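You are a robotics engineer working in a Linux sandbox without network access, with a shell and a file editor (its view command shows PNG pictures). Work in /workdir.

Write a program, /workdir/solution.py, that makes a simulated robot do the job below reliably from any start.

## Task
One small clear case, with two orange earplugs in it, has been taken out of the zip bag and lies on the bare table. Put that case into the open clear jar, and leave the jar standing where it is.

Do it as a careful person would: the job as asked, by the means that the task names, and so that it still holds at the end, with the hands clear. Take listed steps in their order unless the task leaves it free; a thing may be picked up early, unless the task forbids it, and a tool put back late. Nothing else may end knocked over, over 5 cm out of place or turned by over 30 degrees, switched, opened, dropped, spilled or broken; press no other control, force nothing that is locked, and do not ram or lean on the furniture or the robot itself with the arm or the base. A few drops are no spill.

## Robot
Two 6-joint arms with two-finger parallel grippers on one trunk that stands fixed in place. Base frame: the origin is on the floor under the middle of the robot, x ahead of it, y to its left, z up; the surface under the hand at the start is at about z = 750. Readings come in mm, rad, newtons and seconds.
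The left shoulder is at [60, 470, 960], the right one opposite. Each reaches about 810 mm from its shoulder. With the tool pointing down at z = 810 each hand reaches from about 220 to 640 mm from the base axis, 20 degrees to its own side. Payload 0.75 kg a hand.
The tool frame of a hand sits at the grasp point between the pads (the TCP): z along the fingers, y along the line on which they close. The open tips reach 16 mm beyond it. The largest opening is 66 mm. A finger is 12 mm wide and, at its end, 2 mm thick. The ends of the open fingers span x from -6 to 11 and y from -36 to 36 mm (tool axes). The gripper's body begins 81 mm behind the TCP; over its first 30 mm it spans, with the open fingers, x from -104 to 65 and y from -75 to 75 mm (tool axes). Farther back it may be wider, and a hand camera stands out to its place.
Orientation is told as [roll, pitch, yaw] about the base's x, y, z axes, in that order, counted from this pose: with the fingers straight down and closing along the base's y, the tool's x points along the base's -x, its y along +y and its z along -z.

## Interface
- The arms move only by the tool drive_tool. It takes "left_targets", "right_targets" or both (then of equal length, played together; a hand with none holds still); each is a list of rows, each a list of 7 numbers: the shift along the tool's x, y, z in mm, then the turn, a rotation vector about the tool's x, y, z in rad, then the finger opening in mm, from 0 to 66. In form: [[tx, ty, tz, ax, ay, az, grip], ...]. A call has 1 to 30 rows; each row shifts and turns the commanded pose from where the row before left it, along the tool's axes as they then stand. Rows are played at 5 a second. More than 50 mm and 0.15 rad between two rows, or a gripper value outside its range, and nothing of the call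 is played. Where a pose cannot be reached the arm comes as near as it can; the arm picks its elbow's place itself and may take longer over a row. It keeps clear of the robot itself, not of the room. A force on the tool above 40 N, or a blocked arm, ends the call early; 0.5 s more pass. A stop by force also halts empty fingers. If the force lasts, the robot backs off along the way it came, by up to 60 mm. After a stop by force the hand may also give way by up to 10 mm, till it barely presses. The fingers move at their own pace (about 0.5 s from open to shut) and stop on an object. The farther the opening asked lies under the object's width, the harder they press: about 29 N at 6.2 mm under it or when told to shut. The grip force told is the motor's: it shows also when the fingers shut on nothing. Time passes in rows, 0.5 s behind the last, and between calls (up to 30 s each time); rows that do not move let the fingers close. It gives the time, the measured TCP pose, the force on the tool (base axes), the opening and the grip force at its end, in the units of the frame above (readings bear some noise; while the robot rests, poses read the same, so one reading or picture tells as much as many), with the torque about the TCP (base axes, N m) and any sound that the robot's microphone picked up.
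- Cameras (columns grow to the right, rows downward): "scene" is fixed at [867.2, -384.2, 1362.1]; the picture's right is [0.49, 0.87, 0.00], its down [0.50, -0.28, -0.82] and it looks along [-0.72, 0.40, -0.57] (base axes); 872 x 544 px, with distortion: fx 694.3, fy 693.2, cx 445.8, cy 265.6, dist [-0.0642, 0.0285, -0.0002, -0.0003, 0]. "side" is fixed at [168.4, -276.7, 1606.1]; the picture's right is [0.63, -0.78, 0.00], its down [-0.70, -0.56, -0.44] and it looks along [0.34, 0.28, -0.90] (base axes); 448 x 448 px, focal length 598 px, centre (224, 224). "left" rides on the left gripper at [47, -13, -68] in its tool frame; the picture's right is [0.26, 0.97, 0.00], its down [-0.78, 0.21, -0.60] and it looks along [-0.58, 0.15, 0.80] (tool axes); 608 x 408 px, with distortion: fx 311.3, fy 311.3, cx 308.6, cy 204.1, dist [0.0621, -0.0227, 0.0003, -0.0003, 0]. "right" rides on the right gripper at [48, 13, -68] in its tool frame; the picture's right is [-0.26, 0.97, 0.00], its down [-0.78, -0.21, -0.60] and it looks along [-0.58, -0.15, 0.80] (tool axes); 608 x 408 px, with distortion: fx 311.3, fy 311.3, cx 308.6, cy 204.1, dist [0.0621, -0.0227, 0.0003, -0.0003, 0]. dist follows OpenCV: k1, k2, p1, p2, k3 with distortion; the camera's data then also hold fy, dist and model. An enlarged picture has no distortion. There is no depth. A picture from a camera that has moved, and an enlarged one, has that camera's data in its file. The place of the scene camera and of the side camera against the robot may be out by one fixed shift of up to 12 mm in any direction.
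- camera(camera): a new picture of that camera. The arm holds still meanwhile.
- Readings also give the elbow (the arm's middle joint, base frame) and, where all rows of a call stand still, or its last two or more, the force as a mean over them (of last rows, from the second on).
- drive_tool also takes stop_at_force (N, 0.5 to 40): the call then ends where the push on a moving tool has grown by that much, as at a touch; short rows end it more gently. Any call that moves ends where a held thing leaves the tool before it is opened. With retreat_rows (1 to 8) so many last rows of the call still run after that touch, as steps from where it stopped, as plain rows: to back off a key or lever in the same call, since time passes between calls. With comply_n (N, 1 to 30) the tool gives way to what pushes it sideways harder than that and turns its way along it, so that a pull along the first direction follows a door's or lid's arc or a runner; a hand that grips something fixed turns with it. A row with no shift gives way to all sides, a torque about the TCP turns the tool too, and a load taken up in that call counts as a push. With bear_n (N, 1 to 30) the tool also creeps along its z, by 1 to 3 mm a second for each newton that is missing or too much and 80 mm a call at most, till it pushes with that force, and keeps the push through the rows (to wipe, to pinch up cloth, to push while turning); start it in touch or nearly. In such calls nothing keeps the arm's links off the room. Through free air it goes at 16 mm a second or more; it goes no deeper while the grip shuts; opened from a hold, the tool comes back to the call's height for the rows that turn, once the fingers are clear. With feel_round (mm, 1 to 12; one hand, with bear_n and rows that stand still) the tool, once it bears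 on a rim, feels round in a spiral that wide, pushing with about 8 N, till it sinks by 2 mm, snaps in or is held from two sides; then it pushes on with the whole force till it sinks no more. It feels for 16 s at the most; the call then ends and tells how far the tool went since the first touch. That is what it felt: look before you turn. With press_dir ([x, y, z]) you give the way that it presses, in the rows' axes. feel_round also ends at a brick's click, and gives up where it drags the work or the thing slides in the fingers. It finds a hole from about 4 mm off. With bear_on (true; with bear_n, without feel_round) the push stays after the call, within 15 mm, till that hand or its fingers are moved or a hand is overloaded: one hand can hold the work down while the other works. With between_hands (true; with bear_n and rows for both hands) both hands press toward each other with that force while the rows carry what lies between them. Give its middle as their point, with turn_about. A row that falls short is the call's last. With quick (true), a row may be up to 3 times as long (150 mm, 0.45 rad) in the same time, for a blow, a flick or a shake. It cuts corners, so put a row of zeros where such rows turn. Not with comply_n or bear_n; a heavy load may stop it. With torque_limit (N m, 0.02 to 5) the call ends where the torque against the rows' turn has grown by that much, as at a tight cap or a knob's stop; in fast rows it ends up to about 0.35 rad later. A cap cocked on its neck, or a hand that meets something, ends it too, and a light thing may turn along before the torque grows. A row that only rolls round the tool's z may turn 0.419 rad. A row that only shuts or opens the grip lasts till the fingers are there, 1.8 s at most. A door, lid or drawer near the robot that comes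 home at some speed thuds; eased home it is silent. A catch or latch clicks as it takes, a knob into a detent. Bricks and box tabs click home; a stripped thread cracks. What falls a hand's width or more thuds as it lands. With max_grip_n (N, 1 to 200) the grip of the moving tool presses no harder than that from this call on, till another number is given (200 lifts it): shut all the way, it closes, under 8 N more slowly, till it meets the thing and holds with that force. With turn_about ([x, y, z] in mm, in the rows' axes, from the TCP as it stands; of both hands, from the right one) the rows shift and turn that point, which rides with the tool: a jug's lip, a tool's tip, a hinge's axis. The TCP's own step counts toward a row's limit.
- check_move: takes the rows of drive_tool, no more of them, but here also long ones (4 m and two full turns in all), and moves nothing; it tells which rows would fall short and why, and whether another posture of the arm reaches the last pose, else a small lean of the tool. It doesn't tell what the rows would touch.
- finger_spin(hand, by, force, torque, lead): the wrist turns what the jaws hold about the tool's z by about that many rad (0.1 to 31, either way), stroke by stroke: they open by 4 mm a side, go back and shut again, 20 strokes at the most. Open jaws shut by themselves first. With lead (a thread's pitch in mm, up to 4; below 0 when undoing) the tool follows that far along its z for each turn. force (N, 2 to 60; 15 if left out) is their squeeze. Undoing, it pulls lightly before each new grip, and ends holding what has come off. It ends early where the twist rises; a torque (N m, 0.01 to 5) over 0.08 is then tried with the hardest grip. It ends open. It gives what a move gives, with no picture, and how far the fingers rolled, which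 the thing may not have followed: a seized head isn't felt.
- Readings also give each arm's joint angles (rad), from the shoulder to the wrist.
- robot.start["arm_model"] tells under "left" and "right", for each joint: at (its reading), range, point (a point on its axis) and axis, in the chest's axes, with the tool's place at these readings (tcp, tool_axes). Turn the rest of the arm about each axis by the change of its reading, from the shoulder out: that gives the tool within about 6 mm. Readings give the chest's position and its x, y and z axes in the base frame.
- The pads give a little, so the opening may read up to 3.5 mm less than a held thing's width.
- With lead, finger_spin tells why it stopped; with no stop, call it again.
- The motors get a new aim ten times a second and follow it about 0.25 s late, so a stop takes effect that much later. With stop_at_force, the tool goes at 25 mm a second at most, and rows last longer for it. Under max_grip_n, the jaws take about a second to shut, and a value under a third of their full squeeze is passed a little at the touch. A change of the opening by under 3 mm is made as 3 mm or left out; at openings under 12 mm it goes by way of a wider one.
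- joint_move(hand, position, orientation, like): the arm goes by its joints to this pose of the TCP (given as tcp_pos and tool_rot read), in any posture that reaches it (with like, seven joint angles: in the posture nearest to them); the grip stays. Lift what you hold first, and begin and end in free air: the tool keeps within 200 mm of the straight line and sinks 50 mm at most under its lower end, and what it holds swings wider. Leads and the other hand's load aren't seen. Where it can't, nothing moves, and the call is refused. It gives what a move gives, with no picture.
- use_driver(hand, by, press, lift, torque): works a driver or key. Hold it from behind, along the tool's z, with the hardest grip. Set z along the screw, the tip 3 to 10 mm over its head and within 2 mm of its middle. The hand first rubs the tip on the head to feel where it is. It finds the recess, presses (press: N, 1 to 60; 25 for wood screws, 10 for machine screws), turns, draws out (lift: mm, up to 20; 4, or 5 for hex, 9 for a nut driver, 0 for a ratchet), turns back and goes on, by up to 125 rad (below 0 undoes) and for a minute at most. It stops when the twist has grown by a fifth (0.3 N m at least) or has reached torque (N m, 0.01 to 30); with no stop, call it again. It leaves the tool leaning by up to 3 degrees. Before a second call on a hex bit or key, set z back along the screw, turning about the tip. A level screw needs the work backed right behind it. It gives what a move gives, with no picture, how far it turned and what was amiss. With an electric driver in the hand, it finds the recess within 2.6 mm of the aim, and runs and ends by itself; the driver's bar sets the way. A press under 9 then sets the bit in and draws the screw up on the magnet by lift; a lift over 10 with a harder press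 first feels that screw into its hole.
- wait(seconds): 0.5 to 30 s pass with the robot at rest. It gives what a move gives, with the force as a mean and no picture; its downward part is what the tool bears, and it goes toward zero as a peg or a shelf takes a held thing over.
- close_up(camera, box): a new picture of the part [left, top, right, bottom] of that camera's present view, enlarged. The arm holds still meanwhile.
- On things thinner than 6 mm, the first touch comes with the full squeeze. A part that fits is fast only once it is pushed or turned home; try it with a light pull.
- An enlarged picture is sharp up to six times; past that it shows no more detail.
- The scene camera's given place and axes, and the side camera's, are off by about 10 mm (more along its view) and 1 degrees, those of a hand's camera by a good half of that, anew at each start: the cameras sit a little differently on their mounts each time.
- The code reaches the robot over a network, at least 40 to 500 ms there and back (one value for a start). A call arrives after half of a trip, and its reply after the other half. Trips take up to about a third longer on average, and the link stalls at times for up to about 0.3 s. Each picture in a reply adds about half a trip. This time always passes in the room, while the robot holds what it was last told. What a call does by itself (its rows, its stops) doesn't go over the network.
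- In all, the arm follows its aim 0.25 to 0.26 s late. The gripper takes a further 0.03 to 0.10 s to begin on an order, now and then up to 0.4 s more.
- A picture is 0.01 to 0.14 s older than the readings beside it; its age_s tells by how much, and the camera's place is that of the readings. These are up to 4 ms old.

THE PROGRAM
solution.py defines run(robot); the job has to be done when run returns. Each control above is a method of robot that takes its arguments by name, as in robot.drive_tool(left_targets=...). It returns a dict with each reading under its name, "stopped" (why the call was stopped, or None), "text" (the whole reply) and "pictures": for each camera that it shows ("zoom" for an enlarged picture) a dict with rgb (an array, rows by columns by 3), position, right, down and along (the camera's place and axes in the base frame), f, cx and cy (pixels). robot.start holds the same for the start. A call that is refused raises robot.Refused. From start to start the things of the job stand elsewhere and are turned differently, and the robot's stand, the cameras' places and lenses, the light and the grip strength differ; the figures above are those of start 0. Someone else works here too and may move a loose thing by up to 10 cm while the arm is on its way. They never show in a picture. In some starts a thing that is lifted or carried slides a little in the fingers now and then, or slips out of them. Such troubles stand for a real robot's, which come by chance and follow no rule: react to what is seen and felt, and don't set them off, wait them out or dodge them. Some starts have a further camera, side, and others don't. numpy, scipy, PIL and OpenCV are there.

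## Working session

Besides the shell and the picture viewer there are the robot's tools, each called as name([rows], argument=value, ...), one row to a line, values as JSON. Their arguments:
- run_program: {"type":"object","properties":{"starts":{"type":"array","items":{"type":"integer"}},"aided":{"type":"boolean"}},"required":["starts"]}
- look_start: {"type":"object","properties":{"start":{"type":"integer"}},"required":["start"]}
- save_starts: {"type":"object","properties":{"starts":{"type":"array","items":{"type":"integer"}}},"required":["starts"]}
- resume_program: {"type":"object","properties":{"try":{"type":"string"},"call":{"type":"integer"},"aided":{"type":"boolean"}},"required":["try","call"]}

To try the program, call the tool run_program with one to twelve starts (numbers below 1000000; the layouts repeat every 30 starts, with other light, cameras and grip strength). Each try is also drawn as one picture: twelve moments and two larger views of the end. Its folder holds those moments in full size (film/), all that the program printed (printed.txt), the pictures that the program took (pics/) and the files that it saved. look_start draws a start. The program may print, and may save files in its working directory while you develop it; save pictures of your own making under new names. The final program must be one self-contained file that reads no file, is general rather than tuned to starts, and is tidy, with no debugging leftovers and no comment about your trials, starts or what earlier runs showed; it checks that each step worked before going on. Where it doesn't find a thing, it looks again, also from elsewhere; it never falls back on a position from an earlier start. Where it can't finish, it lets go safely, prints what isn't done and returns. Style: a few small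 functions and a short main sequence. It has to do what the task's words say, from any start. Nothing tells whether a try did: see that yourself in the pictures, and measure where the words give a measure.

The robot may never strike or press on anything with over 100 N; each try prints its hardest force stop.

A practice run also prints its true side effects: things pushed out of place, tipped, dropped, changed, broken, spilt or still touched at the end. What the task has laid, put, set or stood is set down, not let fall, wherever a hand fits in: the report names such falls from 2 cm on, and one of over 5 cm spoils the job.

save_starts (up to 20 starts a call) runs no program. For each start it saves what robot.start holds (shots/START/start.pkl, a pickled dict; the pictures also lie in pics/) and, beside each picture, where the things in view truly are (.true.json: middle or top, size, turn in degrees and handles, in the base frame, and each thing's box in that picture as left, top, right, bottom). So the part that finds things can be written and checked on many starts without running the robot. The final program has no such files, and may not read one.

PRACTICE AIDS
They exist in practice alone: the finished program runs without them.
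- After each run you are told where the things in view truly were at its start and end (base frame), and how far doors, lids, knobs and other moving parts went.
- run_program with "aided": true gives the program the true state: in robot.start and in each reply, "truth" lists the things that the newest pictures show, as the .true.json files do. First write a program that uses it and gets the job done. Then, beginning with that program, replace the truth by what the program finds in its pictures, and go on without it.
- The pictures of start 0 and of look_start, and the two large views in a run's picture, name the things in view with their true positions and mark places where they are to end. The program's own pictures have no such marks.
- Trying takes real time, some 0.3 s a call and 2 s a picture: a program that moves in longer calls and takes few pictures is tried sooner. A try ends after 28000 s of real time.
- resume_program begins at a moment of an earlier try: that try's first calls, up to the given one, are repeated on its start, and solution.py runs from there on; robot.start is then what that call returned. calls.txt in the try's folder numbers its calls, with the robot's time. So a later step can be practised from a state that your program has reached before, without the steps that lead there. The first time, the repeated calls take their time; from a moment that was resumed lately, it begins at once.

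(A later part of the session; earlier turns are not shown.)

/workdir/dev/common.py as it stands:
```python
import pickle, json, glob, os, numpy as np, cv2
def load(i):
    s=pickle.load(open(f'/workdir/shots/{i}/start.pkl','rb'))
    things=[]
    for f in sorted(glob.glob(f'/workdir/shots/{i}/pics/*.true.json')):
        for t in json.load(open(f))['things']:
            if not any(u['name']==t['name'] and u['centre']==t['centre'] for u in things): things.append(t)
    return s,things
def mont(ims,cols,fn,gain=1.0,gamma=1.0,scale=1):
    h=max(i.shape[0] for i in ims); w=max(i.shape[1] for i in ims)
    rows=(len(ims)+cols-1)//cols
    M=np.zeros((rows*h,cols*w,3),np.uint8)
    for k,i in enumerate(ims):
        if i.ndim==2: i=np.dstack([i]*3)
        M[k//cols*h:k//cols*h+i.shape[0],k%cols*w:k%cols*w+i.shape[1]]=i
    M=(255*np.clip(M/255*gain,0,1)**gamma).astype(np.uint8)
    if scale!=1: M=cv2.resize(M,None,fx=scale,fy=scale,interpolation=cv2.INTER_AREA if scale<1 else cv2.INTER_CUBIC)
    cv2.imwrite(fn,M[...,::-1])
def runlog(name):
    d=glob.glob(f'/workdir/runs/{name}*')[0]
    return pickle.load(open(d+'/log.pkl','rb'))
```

run_program(starts=[9,19,24,29,15,1], aided=true)

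```text
start 9: the program ran to its end; ended at 17 s after 17 calls; force stops 0; side effects: none; picture: runs/007_start9/film.png
truly, at the start (base frame, mm): earplug case middle [405.0, -71.0, 755.0], turned -164.0 degrees; knobbed jar middle [505.0, -48.0, 800.0], turned -160.0 degrees; jar lid middle [350.0, 110.0, 772.0], turned 180.0 degrees; case lid middle [405.0, -71.0, 765.0], turned to -0.0 degrees (shut 0.0, open 170.0); earplug middle [399.0, -74.0, 757.0], turned -71.0 degrees; earplug middle [411.0, -68.0, 757.0], turned 109.0 degrees; case lid middle [594.0, -13.0, 784.0], turned to -0.0 degrees (shut 0.0, open 170.0); earplug middle [593.0, -6.0, 775.0], turned -177.0 degrees; earplug middle [595.0, -19.0, 775.0], turned 3.0 degrees; earplug case middle [594.0, -13.0, 773.0], turned -90.0 degrees; case lid middle [594.0, -9.0, 766.0], turned to -0.0 degrees (shut 0.0, open 170.0); earplug middle [586.0, -11.0, 758.0], turned -81.0 degrees; case lid middle [596.0, -50.0, 784.0], turned to -0.0 degrees (shut 0.0, open 170.0); case lid middle [453.0, 342.0, 769.0], turned to -0.0 degrees (shut 0.0, open 170.0); earplug middle [589.0, -52.0, 775.0], turned -79.0 degrees; earplug case middle [594.0, -9.0, 756.0], turned -174.0 degrees
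truly, at the end (base frame, mm): earplug case middle [407.0, -76.0, 755.0], turned -169.0 degrees; knobbed jar middle [505.0, -48.0, 800.0], turned -160.0 degrees; case lid middle [407.0, -76.0, 765.0], turned to -0.0 degrees (shut 0.0, open 170.0); earplug middle [398.0, -81.0, 757.0], turned -80.0 degrees; earplug middle [411.0, -79.0, 757.0], turned 101.0 degrees; earplug middle [589.0, -52.0, 775.0], turned -79.0 degrees; case lid middle [596.0, -50.0, 784.0], turned to -0.0 degrees (shut 0.0, open 170.0); earplug case middle [596.0, -50.0, 773.0], turned -172.0 degrees; case lid middle [594.0, -13.0, 784.0], turned to -0.0 degrees (shut 0.0, open 170.0); earplug middle [602.0, -48.0, 775.0], turned 101.0 degrees; earplug middle [595.0, -19.0, 775.0], turned 3.0 degrees; case lid middle [595.0, -46.0, 766.0], turned to -0.0 degrees (shut 0.0, open 170.0); jar lid middle [350.0, 110.0, 772.0], turned 180.0 degrees; earplug middle [596.0, -53.0, 758.0], turned 3.0 degrees; earplug case middle [594.0, -13.0, 773.0], turned -90.0 degrees; earplug middle [593.0, -6.0, 775.0], turned -177.0 degrees
truly, parts that move: case lid turns from 0 (shut) to 170 (open) degrees: -0 at the start, -0 to -0 on the way, -0 at the end; case lid turns from 0 (shut) to 170 (open) degrees: -0 at the start, -0 to -0 on the way, -0 at the end; case lid turns from 0 (shut) to 170 (open) degrees: -0 at the start, -0 to -0 on the way, -0 at the end; case lid turns from 0 (shut) to 170 (open) degrees: -0 at the start, -0 to -0 on the way, -0 at the end; case lid turns from 0 (shut) to 170 (open) degrees: -0 at the start, -0 to -0 on the way, -0 at the end; case lid turns from 0 (shut) to 170 (open) degrees: -0 at the start, -0 to -0 on the way, -0 at the end; case lid turns from 0 (shut) to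 170 (open) degrees: -0 at the start, -0 to -0 on the way, -0 at the end; case lid turns from 0 (shut) to 170 (open) degrees: -0 at the start, -0 to -0 on the way, -0 at the end
start 0.0 [321.0, -149.4, 1056.7] [-0.009, 0.004, 0.002] F [0.3, -0.1, -0.5] w 66.0 0.0 q [0.888, 0.192, 0.0, 1.335, -0.002, 1.625, 0.885] None []
   case [405.0, -71.0, 755.0] -164.0 0
cmd [ 330.  330. 1050.] go 2.8 [321.2, -149.5, 1056.9] [-0.009, 0.002, 0.002] F [-2.5, -2.6, -2.5] w 66.0 0.1 q [0.888, 0.192, 0.0, 1.333, -0.003, 1.625, 0.887] None []
   case [405.0, -71.0, 755.0] -164.0 0
   case [405.0, -71.0, 755.0] -164.0 0
plan 23.31176617916711 (1, np.float64(-20.0), np.float64(0.6652245855948942), np.float64(470.14751121496846), np.float64(30.57006801661499))
cmd [384.9 -76.8 907.3] go 5.7 [386.9, -75.7, 915.1] [0.012, -0.356, 0.269] F [3.2, 3.5, 6.2] w 66.0 0.0 q [0.962, 0.415, 0.0, 1.524, -0.269, 0.934, 0.82] None []
   case [405.0, -71.0, 755.0] -164.0 0
cmd [399.7 -72.5 825. ] go 7.6 [400.2, -68.7, 832.4] [0.003, -0.361, 0.281] F [-0.1, 1.2, 5.5] w 56.0 0.0 q [0.949, 0.579, 0.0, 1.55, -0.321, 0.75, 0.874] None []
   case [405.0, -71.0, 755.0] -164.0 0
cmd [399.3 -76.3 787.7] go 9.8 [400.8, -72.0, 796.2] [0.005, -0.363, 0.279] F [2.2, 4.0, 5.5] w 56.0 0.0 q [0.944, 0.641, 0.0, 1.581, -0.36, 0.658, 0.92] None []
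   case [405.0, -71.0, 755.0] -164.0 0
cmd [398.2 -76.8 762.5] go 11.9 [404.3, -66.2, 788.6] [0.033, -0.386, 0.27] F [-3.4, -2.5, 20.7] w 55.4 0.0 q [0.942, 0.661, 0.0, 1.581, -0.374, 0.604, 0.941] None []
   case [409.0, -66.0, 755.0] -164.0 1
cmd [398.2 -76.8 762.5] go 13.2 [406.8, -65.8, 789.5] [0.038, -0.394, 0.272] F [-6.4, -9.3, 18.6] w 0.0 17.6 q [0.939, 0.66, 0.0, 1.581, -0.379, 0.595, 0.941] None []
   case [412.0, -70.0, 755.0] -167.0 2
cmd [406.7 -71.5 825. ] go 15.3 [403.5, -76.4, 807.6] [-0.019, -0.321, 0.283] F [-0.8, -2.7, -9.1] w 0.0 17.3 q [0.932, 0.634, 0.0, 1.538, -0.307, 0.749, 0.853] None []
   case [407.0, -76.0, 755.0] -169.0 0
cmd [390.2 -80.8 927.9] go 17.3 [389.7, -83.5, 911.0] [-0.019, -0.323, 0.281] F [0.1, -2.8, -9.8] w 0.0 17.4 q [0.948, 0.429, 0.0, 1.508, -0.257, 0.976, 0.789] None []
   case [407.0, -76.0, 755.0] -169.0 0

start 19: the program ran to its end; ended at 61 s after 36 calls; force stops 0; side effects: none; picture: runs/007_start19/film.png
truly, at the start (base frame, mm): earplug case middle [530.0, -188.0, 755.0], turned -14.0 degrees; knobbed jar middle [605.0, -48.0, 800.0], turned -160.0 degrees; jar lid middle [450.0, 110.0, 772.0], turned 180.0 degrees; case lid middle [530.0, -188.0, 765.0], turned to -0.0 degrees (shut 0.0, open 170.0); earplug middle [523.0, -187.0, 757.0], turned -101.0 degrees; earplug middle [537.0, -189.0, 757.0], turned 79.0 degrees
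truly, at the end (base frame, mm): earplug case middle [621.0, -25.0, 767.0], turned -36.0 degrees; knobbed jar middle [605.0, -48.0, 800.0], turned -160.0 degrees; case lid middle [617.0, -31.0, 774.0], turned to -0.0 degrees (shut 0.0, open 170.0); earplug middle [612.0, -23.0, 766.0], turned -126.0 degrees; earplug middle [621.0, -29.0, 766.0], turned 54.0 degrees; case lid middle [696.0, -50.0, 784.0], turned to -0.0 degrees (shut 0.0, open 170.0); earplug middle [689.0, -52.0, 775.0], turned -79.0 degrees; case lid middle [694.0, -13.0, 784.0], turned to -0.0 degrees (shut 0.0, open 170.0); earplug case middle [696.0, -50.0, 773.0], turned -172.0 degrees; earplug middle [702.0, -48.0, 775.0], turned 101.0 degrees; earplug middle [695.0, -19.0, 775.0], turned 3.0 degrees; earplug middle [693.0, -6.0, 775.0], turned -177.0 degrees; case lid middle [695.0, -46.0, 766.0], turned to -0.0 degrees (shut 0.0, open 170.0); earplug case middle [694.0, -13.0, 773.0], turned -90.0 degrees; earplug middle [696.0, -53.0, 758.0], turned 3.0 degrees; case lid middle [694.0, -9.0, 766.0], turned to -0.0 degrees (shut 0.0, open 170.0)
truly, parts that move: case lid turns from 0 (shut) to 170 (open) degrees: -0 at the start, -0 to -0 on the way, -0 at the end; case lid turns from 0 (shut) to 170 (open) degrees: -0 at the start, -0 to -0 on the way, -0 at the end; case lid turns from 0 (shut) to 170 (open) degrees: -0 at the start, -0 to -0 on the way, -0 at the end; case lid turns from 0 (shut) to 170 (open) degrees: -0 at the start, -0 to -0 on the way, -0 at the end; case lid turns from 0 (shut) to 170 (open) degrees: -0 at the start, -0 to -0 on the way, -0 at the end; case lid turns from 0 (shut) to 170 (open) degrees: -0 at the start, -0 to -0 on the way, -0 at the end; case lid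 turns from 0 (shut) to 170 (open) degrees: -0 at the start, -0 to -0 on the way, -0 at the end; case lid turns from 0 (shut) to 170 (open) degrees: -0 at the start, -0 to -0 on the way, -0 at the end
, 0.866, 0.0, 1.063, -0.002, 1.258, 2.36] None []
   case [520.0, -193.0, 790.0] -12.0 2
cmd [ 520. -193.  931.] go 26.8 [518.5, -194.3, 909.6] [-0.03, -0.034, -1.817] F [-0.5, -0.5, -8.5] w 34.4 19.0 q [0.543, 0.737, 0.0, 0.944, -0.002, 1.504, 2.358] None []
   case [517.0, -195.0, 896.0] -13.0 2
release lean 39.0 0.0
cmd [585.6 -63.  925.3] go 33.5 [585.1, -65.3, 928.8] [0.003, -0.675, 0.648] F [-4.2, -3.8, 3.3] w 34.4 18.8 q [0.658, 0.728, 0.0, 1.044, -0.005, 0.695, 0.01] None []
   case [592.0, -53.0, 921.0] 128.0 40
release lean 39.0 0.0
cmd [608.  -45.7 895.3] go 36.1 [606.5, -48.6, 895.2] [-0.005, -0.677, 0.662] F [-22.2, -16.9, -0.8] w 34.4 18.9 q [0.658, 0.883, 0.0, 0.866, -0.005, 0.716, 0.0] None []
   case [613.0, -37.0, 888.0] 128.0 40
cmd [580.6 -66.9 958.1] go 38.3 [581.6, -67.8, 937.1] [-0.005, -0.653, 0.661] F [19.9, 16.2, -1.8] w 34.4 19.7 q [0.658, 0.716, 0.0, 1.028, -0.005, 0.745, 0.0] None []
release lean 44.0 -2.6591715858051677
cmd [591.5 -71.5 923.1] go 43.6 [590.7, -70.7, 929.0] [0.019, 0.769, -2.074] F [-1.6, -1.5, 4.6] w 34.4 18.9 q [0.545, 0.742, 0.0, 1.059, 0.534, 0.707, 2.328] None []
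   case [592.0, -60.0, 916.0] -28.0 44
release lean 44.0 -2.6591715858051677
cmd [607.1 -44.4 895.7] go 46.1 [606.3, -46.9, 896.3] [0.007, 0.764, -2.086] F [-23.0, -14.7, 0.8] w 34.4 19.4 q [0.567, 0.895, 0.0, 0.878, 0.501, 0.726, 2.386] None []
   case [607.0, -36.0, 883.0] -28.0 44
off [-5.19812784  0.7246725   0.        ]
cmd [613.  -42.6 875.1] go 49.1 [611.0, -43.4, 875.6] [0.007, 0.761, -2.082] F [-14.1, -8.2, 3.0] w 34.4 19.2 q [0.567, 0.953, 0.0, 0.836, 0.508, 0.717, 2.374] None []
   case [612.0, -33.0, 863.0] -28.0 44
cmd [614.3 -44.3 855.2] go 51.9 [613.7, -42.8, 860.5] [0.014, 0.772, -2.077] F [5.2, 3.0, 5.2] w 34.4 19.0 q [0.565, 0.977, 0.0, 0.845, 0.538, 0.679, 2.335] None []
   case [614.0, -32.0, 848.0] -28.0 45
cmd [614.3 -44.3 855.2] go 54.4 [613.3, -43.2, 858.5] [0.004, 0.768, -2.091] F [-10.5, -6.3, 2.7] w 40.5 0.0 q [0.565, 0.979, 0.0, 0.845, 0.534, 0.681, 2.346] None ['heard: thud']
   case [621.0, -25.0, 767.0] -36.0 46
cmd [614.3 -44.3 855.2] go 56.6 [612.6, -43.2, 857.7] [0.005, 0.766, -2.084] F [-11.4, -5.9, 3.3] w 25.5 0.2 q [0.565, 0.981, 0.0, 0.845, 0.538, 0.682, 2.34] None []
cmd [598.8 -71.4 957.5] go 59.3 [598.1, -70.1, 933.3] [-0.019, 0.735, -2.099] F [21.0, 12.6, -2.6] w 25.5 0.0 q [0.538, 0.791, 0.0, 0.937, 0.487, 0.813, 2.402] None []
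   case [621.0, -25.0, 767.0] -36.0 46
   case [621.0, -25.0, 767.0] -36.0 46

start 24: the program ran to its end; ended at 57 s after 36 calls; force stops 0; side effects: none; picture: runs/007_start24/film.png
truly, at the start (base frame, mm): earplug case middle [402.0, -36.0, 755.0], turned -149.0 degrees; knobbed jar middle [505.0, -48.0, 800.0], turned -160.0 degrees; jar lid middle [350.0, 110.0, 772.0], turned 180.0 degrees; case lid middle [402.0, -36.0, 765.0], turned to -0.0 degrees (shut 0.0, open 170.0); earplug middle [407.0, -32.0, 757.0], turned 124.0 degrees; earplug middle [397.0, -40.0, 757.0], turned -56.0 degrees; case lid middle [453.0, 342.0, 769.0], turned to -0.0 degrees (shut 0.0, open 170.0); spare case middle [453.0, 342.0, 759.0], turned -96.0 degrees; case lid middle [505.0, 335.0, 769.0], turned to -0.0 degrees (shut 0.0, open 170.0); case lid middle [594.0, -13.0, 784.0], turned to -0.0 degrees (shut 0.0, open 170.0); earplug middle [593.0, -6.0, 775.0], turned -177.0 degrees; spare case middle [505.0, 335.0, 759.0], turned -87.0 degrees; earplug middle [595.0, -19.0, 775.0], turned 3.0 degrees; earplug case middle [594.0, -13.0, 773.0], turned -90.0 degrees; case lid middle [594.0, -9.0, 766.0], turned to -0.0 degrees (shut 0.0, open 170.0); earplug middle [586.0, -11.0, 758.0], turned -81.0 degrees
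truly, at the end (base frame, mm): earplug case middle [510.0, -32.0, 757.0], turned 82.0 degrees; knobbed jar middle [505.0, -48.0, 800.0], turned -160.0 degrees; case lid middle [510.0, -32.0, 767.0], turned to -0.0 degrees (shut 0.0, open 170.0); earplug middle [510.0, -32.0, 759.0], turned -9.0 degrees; case lid middle [596.0, -50.0, 784.0], turned to -0.0 degrees (shut 0.0, open 170.0); earplug middle [513.0, -22.0, 759.0], turned 170.0 degrees; earplug middle [589.0, -52.0, 775.0], turned -79.0 degrees; case lid middle [594.0, -13.0, 784.0], turned to -0.0 degrees (shut 0.0, open 170.0); earplug middle [595.0, -19.0, 775.0], turned 3.0 degrees; earplug case middle [596.0, -50.0, 773.0], turned -172.0 degrees; earplug middle [602.0, -48.0, 775.0], turned 101.0 degrees; earplug middle [593.0, -6.0, 775.0], turned -177.0 degrees; earplug case middle [594.0, -13.0, 773.0], turned -90.0 degrees; case lid middle [595.0, -46.0, 766.0], turned to -0.0 degrees (shut 0.0, open 170.0); case lid middle [594.0, -9.0, 766.0], turned to -0.0 degrees (shut 0.0, open 170.0); case lid middle [632.0, -50.0, 783.0], turned to -0.0 degrees (shut 0.0, open 170.0)
truly, parts that move: case lid turns from 0 (shut) to 170 (open) degrees: -0 at the start, -0 to -0 on the way, -0 at the end; case lid turns from 0 (shut) to 170 (open) degrees: -0 at the start, -0 to -0 on the way, -0 at the end; case lid turns from 0 (shut) to 170 (open) degrees: -0 at the start, -0 to -0 on the way, -0 at the end; case lid turns from 0 (shut) to 170 (open) degrees: -0 at the start, -0 to -0 on the way, -0 at the end; case lid turns from 0 (shut) to 170 (open) degrees: -0 at the start, -0 to -0 on the way, -0 at the end; case lid turns from 0 (shut) to 170 (open) degrees: -0 at the start, -0 to -0 on the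 way, -0 at the end; case lid turns from 0 (shut) to 170 (open) degrees: -0 at the start, -0 to -0 on the way, -0 at the end; case lid turns from 0 (shut) to 170 (open) degrees: -0 at the start, -0 to -0 on the way, -0 at the end
9.5] w 36.1 18.9 q [0.941, 0.661, 0.0, 1.496, -0.202, 0.71, 0.532] None []
   case [405.0, -56.0, 789.0] -150.0 2
cmd [390.  -65.  927.9] go 25.6 [388.3, -66.7, 908.9] [-0.012, -0.316, 0.543] F [-0.2, 1.2, -10.0] w 36.1 18.8 q [0.939, 0.443, 0.0, 1.491, -0.166, 0.927, 0.478] None []
   case [395.0, -71.0, 894.0] -150.0 2
release lean 16.0 0.0
cmd [497.2 -55.4 932.5] go 28.6 [495.4, -54.9, 934.7] [0.001, -0.281, 0.756] F [-18.9, -18.9, -5.0] w 36.0 19.1 q [0.761, 0.742, 0.0, 0.876, 0.002, 1.244, 0.003] None []
   case [501.0, -56.0, 920.0] -137.0 4
release lean 16.0 0.0
cmd [506.2 -46.9 894.2] go 31.3 [504.5, -46.7, 896.1] [0.002, -0.272, 0.757] F [-19.5, -18.5, -0.7] w 36.0 18.8 q [0.761, 0.831, 0.0, 0.84, 0.002, 1.201, 0.002] None []
   case [510.0, -48.0, 881.0] -137.0 4
cmd [495.2 -57.3 967.1] go 33.6 [494.1, -56.7, 940.5] [0.002, -0.237, 0.758] F [4.7, 5.7, -6.7] w 36.0 19.0 q [0.761, 0.777, 0.0, 0.787, 0.002, 1.342, 0.002] None []
release lean 18.0 -2.7090140372859426
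cmd [500.1 -59.  932.1] go 38.9 [499.7, -58.4, 918.3] [-0.012, 0.291, -1.988] F [18.1, 16.2, 1.7] w 36.0 18.7 q [0.707, 0.773, 0.0, 0.878, 0.145, 1.234, 2.663] None []
   case [502.0, -58.0, 904.0] 64.0 35
release lean 18.0 -2.7090140372859426
cmd [505.8 -46.3 894.3] go 41.6 [506.0, -49.4, 897.3] [-0.005, 0.309, -1.993] F [-19.3, -17.7, -0.6] w 36.0 18.9 q [0.712, 0.819, 0.0, 0.867, 0.145, 1.18, 2.669] None []
   case [509.0, -48.0, 883.0] 64.0 36
off [ 0.95912301 -3.35060597  0.        ]
cmd [504.6 -39.9 871.3] go 44.5 [506.7, -41.2, 876.1] [-0.004, 0.314, -1.993] F [-5.8, -5.4, 2.8] w 36.0 18.7 q [0.723, 0.859, 0.0, 0.864, 0.145, 1.136, 2.672] None []
   case [510.0, -40.0, 862.0] 64.0 36
cmd [502.7 -41.6 849.5] go 47.4 [504.6, -41.9, 855.8] [0.0, 0.321, -1.997] F [5.0, 4.1, 5.3] w 36.0 19.0 q [0.724, 0.862, 0.0, 0.927, 0.148, 1.063, 2.667] None []
   case [507.0, -41.0, 841.0] 64.0 36
cmd [502.7 -41.6 849.5] go 49.7 [504.3, -41.8, 855.2] [-0.002, 0.319, -1.995] F [-6.5, -4.2, -2.0] w 42.0 0.2 q [0.724, 0.862, 0.0, 0.929, 0.148, 1.063, 2.665] None []
   case [510.0, -32.0, 757.0] 82.0 0
cmd [502.7 -41.6 849.5] go 52.2 [504.3, -41.8, 855.4] [-0.002, 0.319, -1.995] F [-3.4, -2.9, 0.1] w 25.1 0.0 q [0.724, 0.862, 0.0, 0.929, 0.148, 1.063, 2.665] None []
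cmd [497.  -54.3 962.3] go 55.1 [495.8, -54.1, 938.0] [-0.025, 0.276, -1.997] F [0.7, 0.9, -8.4] w 25.1 0.0 q [0.717, 0.785, 0.0, 0.785, 0.14, 1.332, 2.691] None []
   case [510.0, -32.0, 757.0] 82.0 0
   case [510.0, -32.0, 757.0] 82.0 0

start 29: the program ran to its end; ended at 47 s after 36 calls; force stops 0; side effects: none; picture: runs/007_start29/film.png
truly, at the start (base frame, mm): earplug case middle [537.0, -151.0, 755.0], turned 124.0 degrees; knobbed jar middle [605.0, -48.0, 800.0], turned -160.0 degrees; jar lid middle [450.0, 110.0, 772.0], turned 180.0 degrees; case lid middle [537.0, -151.0, 765.0], turned to -0.0 degrees (shut 0.0, open 170.0); earplug middle [532.0, -146.0, 757.0], turned -143.0 degrees; earplug middle [541.0, -156.0, 757.0], turned 37.0 degrees
truly, at the end (base frame, mm): earplug case middle [619.0, -40.0, 769.0], turned -53.0 degrees; knobbed jar middle [606.0, -48.0, 800.0], turned -159.0 degrees; case lid middle [611.0, -46.0, 771.0], turned to -0.0 degrees (shut 0.0, open 170.0); earplug middle [612.0, -34.0, 767.0], turned -139.0 degrees; earplug middle [618.0, -44.0, 767.0], turned 37.0 degrees; case lid middle [696.0, -50.0, 784.0], turned to -0.0 degrees (shut 0.0, open 170.0); earplug middle [689.0, -52.0, 775.0], turned -80.0 degrees; case lid middle [694.0, -13.0, 784.0], turned to -0.0 degrees (shut 0.0, open 170.0); earplug middle [695.0, -20.0, 775.0], turned 3.0 degrees; earplug case middle [696.0, -50.0, 773.0], turned -172.0 degrees; earplug middle [702.0, -49.0, 775.0], turned 101.0 degrees; earplug middle [693.0, -6.0, 775.0], turned -177.0 degrees; earplug case middle [694.0, -13.0, 773.0], turned -90.0 degrees; case lid middle [695.0, -46.0, 766.0], turned to -0.0 degrees (shut 0.0,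 open 170.0); case lid middle [694.0, -9.0, 766.0], turned to -0.0 degrees (shut 0.0, open 170.0); earplug middle [696.0, -53.0, 758.0], turned 3.0 degrees
truly, parts that move: case lid turns from 0 (shut) to 170 (open) degrees: -0 at the start, -0 to -0 on the way, -0 at the end; case lid turns from 0 (shut) to 170 (open) degrees: -0 at the start, -0 to -0 on the way, -0 at the end; case lid turns from 0 (shut) to 170 (open) degrees: -0 at the start, -0 to -0 on the way, -0 at the end; case lid turns from 0 (shut) to 170 (open) degrees: -0 at the start, -0 to -0 on the way, -0 at the end; case lid turns from 0 (shut) to 170 (open) degrees: -0 at the start, -0 to -0 on the way, -0 at the end; case lid turns from 0 (shut) to 170 (open) degrees: -0 at the start, -0 to -0 on the way, -0 at the end; case lid turns from 0 (shut) to 170 (open) degrees: -0 at the start, -0 to -0 on the way, -0 at the end; case lid turns from 0 (shut) to 170 (open) degrees: -0 at the start, -0 to -0 on the way, -0 at the end
.586, 0.771, 0.0, 1.274, 0.009, 0.878, -0.016] None []
   case [531.0, -157.0, 787.0] 124.0 3
cmd [ 520.1 -164.4  929.3] go 21.6 [517.4, -164.7, 905.5] [0.005, -0.22, 0.595] F [-2.2, -1.5, -9.3] w 34.5 18.5 q [0.585, 0.588, 0.0, 1.239, 0.009, 1.096, -0.014] None []
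   case [521.0, -164.0, 891.0] 124.0 3
release lean 39.0 0.0
cmd [585.6 -63.  925.3] go 24.1 [584.7, -64.6, 923.5] [0.005, -0.665, 0.651] F [-19.0, -15.1, -0.5] w 34.5 18.2 q [0.658, 0.74, 0.0, 1.037, 0.003, 0.703, 0.0] None []
   case [593.0, -57.0, 912.0] 128.0 23
release lean 39.0 0.0
cmd [608.  -45.7 895.3] go 26.1 [607.2, -46.0, 894.3] [0.007, -0.675, 0.656] F [-25.8, -20.2, -1.2] w 34.5 18.1 q [0.658, 0.897, 0.0, 0.841, 0.01, 0.728, -0.009] None []
   case [615.0, -40.0, 882.0] 128.0 23
cmd [580.6 -66.9 958.1] go 28.0 [583.4, -63.8, 934.2] [0.009, -0.649, 0.655] F [24.8, 18.8, -1.0] w 34.5 18.7 q [0.658, 0.738, 0.0, 0.995, 0.01, 0.759, -0.007] None []
release lean 43.0 2.661151393233469
cmd [579.3 -55.  923.5] go 33.1 [580.6, -54.7, 927.9] [-0.018, 0.756, -2.895] F [-2.7, -1.7, 3.2] w 34.5 18.3 q [0.771, 0.757, 0.0, 1.026, -0.515, 0.735, -2.347] None []
   case [590.0, -53.0, 915.0] -76.0 58
release lean 43.0 2.661151393233469
cmd [608.9 -46.9 895.6] go 35.3 [607.1, -44.9, 894.2] [0.0, 0.747, -2.871] F [-17.1, -14.7, 0.6] w 34.5 18.3 q [0.752, 0.918, 0.0, 0.833, -0.475, 0.761, -2.421] None []
   case [616.0, -43.0, 882.0] -75.0 57
off [-2.23019893 -1.18747587  0.        ]
cmd [613.  -47.8 877. ] go 37.4 [610.9, -45.5, 875.8] [0.002, 0.742, -2.871] F [-19.9, -17.6, 2.2] w 34.5 18.3 q [0.745, 0.955, 0.0, 0.822, -0.48, 0.74, -2.414] None []
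   case [620.0, -44.0, 863.0] -75.0 57
cmd [613.3 -48.  856.8] go 39.6 [613.5, -43.7, 862.4] [-0.009, 0.756, -2.88] F [5.8, 4.7, 6.3] w 34.5 18.1 q [0.745, 0.977, 0.0, 0.833, -0.506, 0.698, -2.377] None []
   case [623.0, -42.0, 850.0] -75.0 58
cmd [613.3 -48.  856.8] go 41.5 [614.0, -43.4, 862.5] [-0.014, 0.761, -2.885] F [11.2, 10.9, 1.6] w 40.6 0.1 q [0.745, 0.977, 0.0, 0.833, -0.511, 0.693, -2.368] None []
   case [619.0, -40.0, 769.0] -53.0 78
cmd [613.3 -48.  856.8] go 43.2 [613.7, -44.2, 861.9] [-0.01, 0.758, -2.885] F [-5.7, -6.2, -0.4] w 25.5 0.0 q [0.745, 0.977, 0.0, 0.833, -0.511, 0.696, -2.37] None []
cmd [583.7 -56.1 959.7] go 45.7 [585.1, -55.6, 934.5] [0.014, 0.717, -2.868] F [19.4, 17.9, -2.9] w 25.5 0.0 q [0.764, 0.787, 0.0, 0.932, -0.456, 0.824, -2.436] None []
   case [619.0, -40.0, 769.0] -53.0 78
   case [619.0, -40.0, 769.0] -53.0 78

start 15: the program ran to its end; ended at 56 s after 36 calls; force stops 0; side effects: none; picture: runs/007_start15/film.png
truly, at the start (base frame, mm): earplug case middle [428.0, -104.0, 755.0], turned 17.0 degrees; knobbed jar middle [555.0, -48.0, 800.0], turned -160.0 degrees; jar lid middle [400.0, 110.0, 772.0], turned 180.0 degrees; case lid middle [428.0, -104.0, 765.0], turned to -0.0 degrees (shut 0.0, open 170.0); earplug middle [422.0, -107.0, 757.0], turned -69.0 degrees; earplug middle [434.0, -101.0, 757.0], turned 110.0 degrees
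truly, at the end (base frame, mm): earplug case middle [571.0, -45.0, 757.0], turned 106.0 degrees; knobbed jar middle [555.0, -48.0, 800.0], turned -160.0 degrees; case lid middle [571.0, -45.0, 767.0], turned to -0.0 degrees (shut 0.0, open 170.0); earplug middle [571.0, -55.0, 759.0], turned 15.0 degrees; earplug middle [569.0, -45.0, 759.0], turned -165.0 degrees; case lid middle [646.0, -50.0, 784.0], turned to -0.0 degrees (shut 0.0, open 170.0); earplug middle [639.0, -52.0, 775.0], turned -80.0 degrees; case lid middle [644.0, -13.0, 784.0], turned to -0.0 degrees (shut 0.0, open 170.0); earplug middle [645.0, -20.0, 775.0], turned 3.0 degrees; earplug case middle [646.0, -50.0, 773.0], turned -172.0 degrees; earplug middle [652.0, -49.0, 775.0], turned 101.0 degrees; earplug middle [643.0, -6.0, 775.0], turned -177.0 degrees; earplug case middle [644.0, -13.0, 773.0], turned -90.0 degrees; case lid middle [645.0, -46.0, 766.0], turned to -0.0 degrees (shut 0.0, open 170.0); case lid middle [644.0, -9.0, 766.0], turned to -0.0 degrees (shut 0.0, open 170.0); earplug middle [646.0, -53.0, 758.0], turned 3.0 degrees
truly, parts that move: case lid turns from 0 (shut) to 170 (open) degrees: -0 at the start, -0 to -0 on the way, -0 at the end; case lid turns from 0 (shut) to 170 (open) degrees: -0 at the start, -0 to -0 on the way, -0 at the end; case lid turns from 0 (shut) to 170 (open) degrees: -0 at the start, -0 to -0 on the way, -0 at the end; case lid turns from 0 (shut) to 170 (open) degrees: -0 at the start, -0 to -0 on the way, -0 at the end; case lid turns from 0 (shut) to 170 (open) degrees: -0 at the start, -0 to -0 on the way, -0 at the end; case lid turns from 0 (shut) to 170 (open) degrees: -0 at the start, -0 to -0 on the way, -0 at the end; case lid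 turns from 0 (shut) to 170 (open) degrees: -0 at the start, -0 to -0 on the way, -0 at the end; case lid turns from 0 (shut) to 170 (open) degrees: -0 at the start, -0 to -0 on the way, -0 at the end
, 1.257, 0.002, 1.161, -1.089] None []
   case [423.0, -108.0, 794.0] 17.0 3
cmd [ 423. -108.  931.] go 25.5 [420.3, -110.6, 912.1] [0.035, 0.014, 1.869] F [-2.7, -1.6, -9.5] w 34.6 19.6 q [0.784, 0.616, 0.0, 1.152, 0.002, 1.412, -1.086] None []
   case [419.0, -111.0, 901.0] 17.0 2
release lean 27.0 0.0
cmd [541.5 -59.5 929.7] go 29.9 [539.2, -60.5, 931.8] [0.0, -0.459, 0.716] F [-19.2, -16.3, -1.5] w 34.6 19.2 q [0.705, 0.726, 0.0, 0.958, 0.005, 0.998, -0.012] None []
   case [538.0, -55.0, 921.0] -48.0 28
release lean 27.0 0.0
cmd [557.1 -46.2 894.7] go 32.3 [555.0, -47.5, 896.1] [0.0, -0.461, 0.712] F [-20.7, -17.8, -1.2] w 34.6 19.1 q [0.705, 0.848, 0.0, 0.852, 0.005, 0.981, -0.009] None []
   case [553.0, -42.0, 886.0] -48.0 28
cmd [538.1 -62.4 963.7] go 34.3 [539.0, -61.3, 943.2] [0.002, -0.443, 0.711] F [19.1, 15.4, -0.5] w 34.6 18.9 q [0.705, 0.731, 0.0, 0.906, 0.005, 1.061, -0.007] None []
release lean 29.999999999999996 2.6840655757485825
cmd [536.5 -54.  928.8] go 39.7 [538.5, -54.7, 933.9] [-0.012, 0.53, -2.839] F [3.8, 4.1, 6.7] w 34.6 19.7 q [0.785, 0.728, 0.0, 0.97, -0.276, 0.976, -2.562] None []
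   case [544.0, -45.0, 929.0] 107.0 32
release lean 29.999999999999996 2.6840655757485825
cmd [557.9 -47.1 894.8] go 42.1 [555.7, -45.9, 895.5] [0.0, 0.517, -2.831] F [-20.1, -18.5, -0.9] w 34.6 19.5 q [0.775, 0.857, 0.0, 0.855, -0.271, 0.976, -2.578] None []
   case [562.0, -37.0, 891.0] 108.0 32
off [-1.70061999  6.33195224  0.        ]
cmd [561.7 -54.6 874.1] go 44.7 [562.0, -50.7, 880.6] [-0.009, 0.527, -2.833] F [5.0, 4.0, 5.9] w 34.6 19.2 q [0.761, 0.864, 0.0, 0.897, -0.271, 0.913, -2.578] None []
   case [568.0, -42.0, 875.0] 108.0 32
cmd [559.3 -57.3 848.3] go 47.5 [560.0, -55.4, 853.5] [-0.007, 0.527, -2.835] F [4.6, 4.8, 5.7] w 34.6 19.2 q [0.757, 0.873, 0.0, 0.972, -0.291, 0.833, -2.548] None []
   case [565.0, -46.0, 848.0] 108.0 32
cmd [559.3 -57.3 848.3] go 50.0 [559.6, -55.4, 852.5] [-0.01, 0.524, -2.836] F [0.4, 1.3, 1.3] w 40.5 0.0 q [0.757, 0.873, 0.0, 0.972, -0.288, 0.833, -2.548] None []
   case [571.0, -45.0, 757.0] 106.0 0
cmd [559.3 -57.3 848.3] go 52.0 [560.0, -55.9, 852.7] [-0.005, 0.525, -2.836] F [-5.4, -5.7, -1.5] w 25.5 0.1 q [0.757, 0.873, 0.0, 0.972, -0.293, 0.834, -2.546] None []
cmd [537.9 -64.2 957.3] go 54.9 [539.2, -66.8, 932.4] [0.021, 0.485, -2.82] F [0.7, -0.8, -7.9] w 25.5 0.1 q [0.77, 0.73, 0.0, 0.958, -0.262, 1.033, -2.601] None []
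   case [571.0, -45.0, 757.0] 106.0 0
   case [571.0, -45.0, 757.0] 106.0 0

start 1: the program ran to its end; ended at 57 s after 36 calls; force stops 0; side effects: none; picture: runs/007_start1/film.png
truly, at the start (base frame, mm): earplug case middle [421.0, -247.0, 755.0], turned -156.0 degrees; knobbed jar middle [505.0, -48.0, 800.0], turned -160.0 degrees; jar lid middle [350.0, 110.0, 772.0], turned 180.0 degrees; case lid middle [421.0, -247.0, 765.0], turned to -0.0 degrees (shut 0.0, open 170.0); earplug middle [415.0, -250.0, 757.0], turned -63.0 degrees; earplug middle [427.0, -244.0, 757.0], turned 117.0 degrees; case lid middle [594.0, -13.0, 784.0], turned to -0.0 degrees (shut 0.0, open 170.0); earplug middle [593.0, -6.0, 775.0], turned -177.0 degrees; earplug middle [595.0, -19.0, 775.0], turned 3.0 degrees; case lid middle [596.0, -50.0, 784.0], turned to -0.0 degrees (shut 0.0, open 170.0); earplug case middle [594.0, -13.0, 773.0], turned -90.0 degrees; earplug middle [589.0, -52.0, 775.0], turned -79.0 degrees; case lid middle [594.0, -9.0, 766.0], turned to -0.0 degrees (shut 0.0, open 170.0); earplug middle [586.0, -11.0, 758.0], turned -81.0 degrees; earplug case middle [596.0, -50.0, 773.0], turned -172.0 degrees; earplug middle [602.0, -48.0, 775.0], turned 101.0 degrees
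truly, at the end (base frame, mm): earplug case middle [513.0, -45.0, 757.0], turned -72.0 degrees; knobbed jar middle [505.0, -48.0, 800.0], turned -160.0 degrees; case lid middle [513.0, -45.0, 767.0], turned to -0.0 degrees (shut 0.0, open 170.0); earplug middle [518.0, -49.0, 759.0], turned 20.0 degrees; earplug middle [511.0, -36.0, 759.0], turned -174.0 degrees; case lid middle [596.0, -50.0, 784.0], turned to -0.0 degrees (shut 0.0, open 170.0); earplug middle [589.0, -52.0, 775.0], turned -79.0 degrees; case lid middle [594.0, -13.0, 784.0], turned to -0.0 degrees (shut 0.0, open 170.0); earplug middle [595.0, -19.0, 775.0], turned 3.0 degrees; earplug case middle [596.0, -50.0, 773.0], turned -172.0 degrees; earplug middle [602.0, -48.0, 775.0], turned 101.0 degrees; earplug middle [593.0, -6.0, 775.0], turned -177.0 degrees; earplug case middle [594.0, -13.0, 773.0], turned -90.0 degrees; case lid middle [595.0, -46.0, 766.0], turned to -0.0 degrees (shut 0.0, open 170.0); case lid middle [594.0, -9.0, 766.0], turned to -0.0 degrees (shut 0.0, open 170.0); case lid middle [632.0, -50.0, 783.0], turned to -0.0 degrees (shut 0.0, open 170.0)
truly, parts that move: case lid turns from 0 (shut) to 170 (open) degrees: -0 at the start, -0 to -0 on the way, -0 at the end; case lid turns from 0 (shut) to 170 (open) degrees: -0 at the start, -0 to -0 on the way, -0 at the end; case lid turns from 0 (shut) to 170 (open) degrees: -0 at the start, -0 to -0 on the way, -0 at the end; case lid turns from 0 (shut) to 170 (open) degrees: -0 at the start, -0 to -0 on the way, -0 at the end; case lid turns from 0 (shut) to 170 (open) degrees: -0 at the start, -0 to -0 on the way, -0 at the end; case lid turns from 0 (shut) to 170 (open) degrees: -0 at the start, -0 to -0 on the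 way, -0 at the end; case lid turns from 0 (shut) to 170 (open) degrees: -0 at the start, -0 to -0 on the way, -0 at the end; case lid turns from 0 (shut) to 170 (open) degrees: -0 at the start, -0 to -0 on the way, -0 at the end
 0.476, 0.0, 1.773, 0.0, 0.925, -1.436] None []
   case [414.0, -251.0, 797.0] -158.0 3
cmd [ 414. -251.  931.] go 26.2 [412.1, -251.7, 916.4] [0.032, 0.002, 1.991] F [-1.5, 0.3, -9.0] w 34.5 17.3 q [0.555, 0.291, 0.0, 1.67, 0.002, 1.211, -1.438] None []
   case [410.0, -252.0, 902.0] -159.0 3
release lean 16.0 0.0
cmd [497.2 -55.4 932.5] go 31.5 [497.7, -58.5, 932.3] [-0.003, -0.272, 0.763] F [-20.8, -21.1, -4.4] w 34.5 17.3 q [0.756, 0.745, 0.0, 0.876, -0.002, 1.248, -0.009] None []
   case [502.0, -58.0, 919.0] 131.0 14
release lean 16.0 0.0
cmd [506.2 -46.9 894.2] go 34.1 [506.7, -50.2, 893.8] [-0.005, -0.269, 0.761] F [-20.4, -19.9, -2.1] w 34.5 17.3 q [0.756, 0.831, 0.0, 0.845, -0.003, 1.197, -0.005] None []
   case [510.0, -50.0, 880.0] 131.0 14
cmd [495.2 -57.3 967.1] go 36.2 [496.1, -59.3, 938.2] [-0.004, -0.232, 0.761] F [0.0, -1.7, -8.3] w 34.5 17.2 q [0.756, 0.78, 0.0, 0.787, -0.003, 1.344, -0.005] None []
release lean 18.0 2.7090039364398537
cmd [493.8 -52.3 932.1] go 41.5 [496.9, -53.2, 918.4] [0.014, 0.293, -2.784] F [18.2, 17.1, 3.3] w 34.5 17.2 q [0.808, 0.778, 0.0, 0.867, -0.147, 1.239, -2.662] None []
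   case [501.0, -55.0, 903.0] -72.0 17
release lean 18.0 2.7090039364398537
cmd [506.7 -47.3 894.3] go 43.9 [504.9, -47.9, 894.0] [0.009, 0.305, -2.772] F [-19.6, -19.9, -0.3] w 34.5 17.0 q [0.803, 0.826, 0.0, 0.862, -0.147, 1.18, -2.67] None []
   case [509.0, -50.0, 879.0] -72.0 17
off [-0.71534326 -3.80136069  0.        ]
cmd [509.3 -43.  874.6] go 46.5 [509.2, -43.5, 876.8] [0.007, 0.311, -2.77] F [-13.0, -13.6, 1.7] w 34.5 17.1 q [0.803, 0.864, 0.0, 0.848, -0.147, 1.152, -2.67] None []
   case [514.0, -45.0, 862.0] -71.0 18
cmd [507.5 -43.  852.1] go 49.2 [510.7, -42.1, 857.8] [0.0, 0.319, -2.773] F [4.8, 4.7, 6.0] w 34.5 17.3 q [0.803, 0.881, 0.0, 0.883, -0.15, 1.089, -2.658] None []
   case [515.0, -44.0, 842.0] -72.0 18
cmd [507.5 -43.  852.1] go 51.0 [510.0, -42.5, 854.4] [0.002, 0.314, -2.773] F [-9.6, -9.8, 1.9] w 40.5 0.1 q [0.803, 0.887, 0.0, 0.883, -0.15, 1.089, -2.658] None ['heard: thud']
   case [513.0, -45.0, 757.0] -72.0 0
cmd [507.5 -43.  852.1] go 52.9 [510.2, -43.0, 853.0] [0.003, 0.316, -2.772] F [6.7, 6.9, 3.5] w 26.8 0.0 q [0.803, 0.887, 0.0, 0.887, -0.152, 1.084, -2.658] None []
cmd [494.5 -48.  964.9] go 55.8 [497.2, -50.1, 937.4] [0.024, 0.27, -2.772] F [-1.1, 0.0, -8.5] w 23.8 0.0 q [0.81, 0.815, 0.0, 0.73, -0.14, 1.361, -2.686] None []
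   case [513.0, -45.0, 757.0] -72.0 0
   case [513.0, -45.0, 757.0] -72.0 0
```

```bash
cd /workdir/dev; cat >> common.py <<'E'
def pics(name,tags):
    return [list(r['pictures'].values())[0] for t,r in runlog(name) if t in tags]
E
python3 -c "
from common import *
ims=[]
for s in (9,19,24,29,15,1):
    P=pics(f'007_start{s}/',('c0','c1','c2','c3'));print(s,len(P))
    ims+=[p['rgb'] for p in P[-4:]]
mont(ims,4,'m.png',1.0,0.8,0.75)
ims=[]
for s in (19,24,29,15,1):
    P=pics(f'007_start{s}/',('j0','j1','j3'))
    ims+=[p['rgb'] for p in P]
mont(ims,5,'m2.png',1.0,0.8,0.66)
"; grep -h MOVED ../runs/007*/printed.txt
```

```text
Traceback (most recent call last):
  File "<string>", line 5, in <module>
    P=pics(f'007_start{s}/',('c0','c1','c2','c3'));print(s,len(P))
  File "/workdir/dev/common.py", line 23, in pics
    return [list(r['pictures'].values())[0] for t,r in runlog(name) if t in tags]
                                                       ~~~~~~^^^^^^
  File "/workdir/dev/common.py", line 21, in runlog
    return pickle.load(open(d+'/log.pkl','rb'))
                       ~~~~^^^^^^^^^^^^^^^^^^^
FileNotFoundError: [Errno 2] No such file or directory: '/workdir/runs/007_start9/film/log.pkl'
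```

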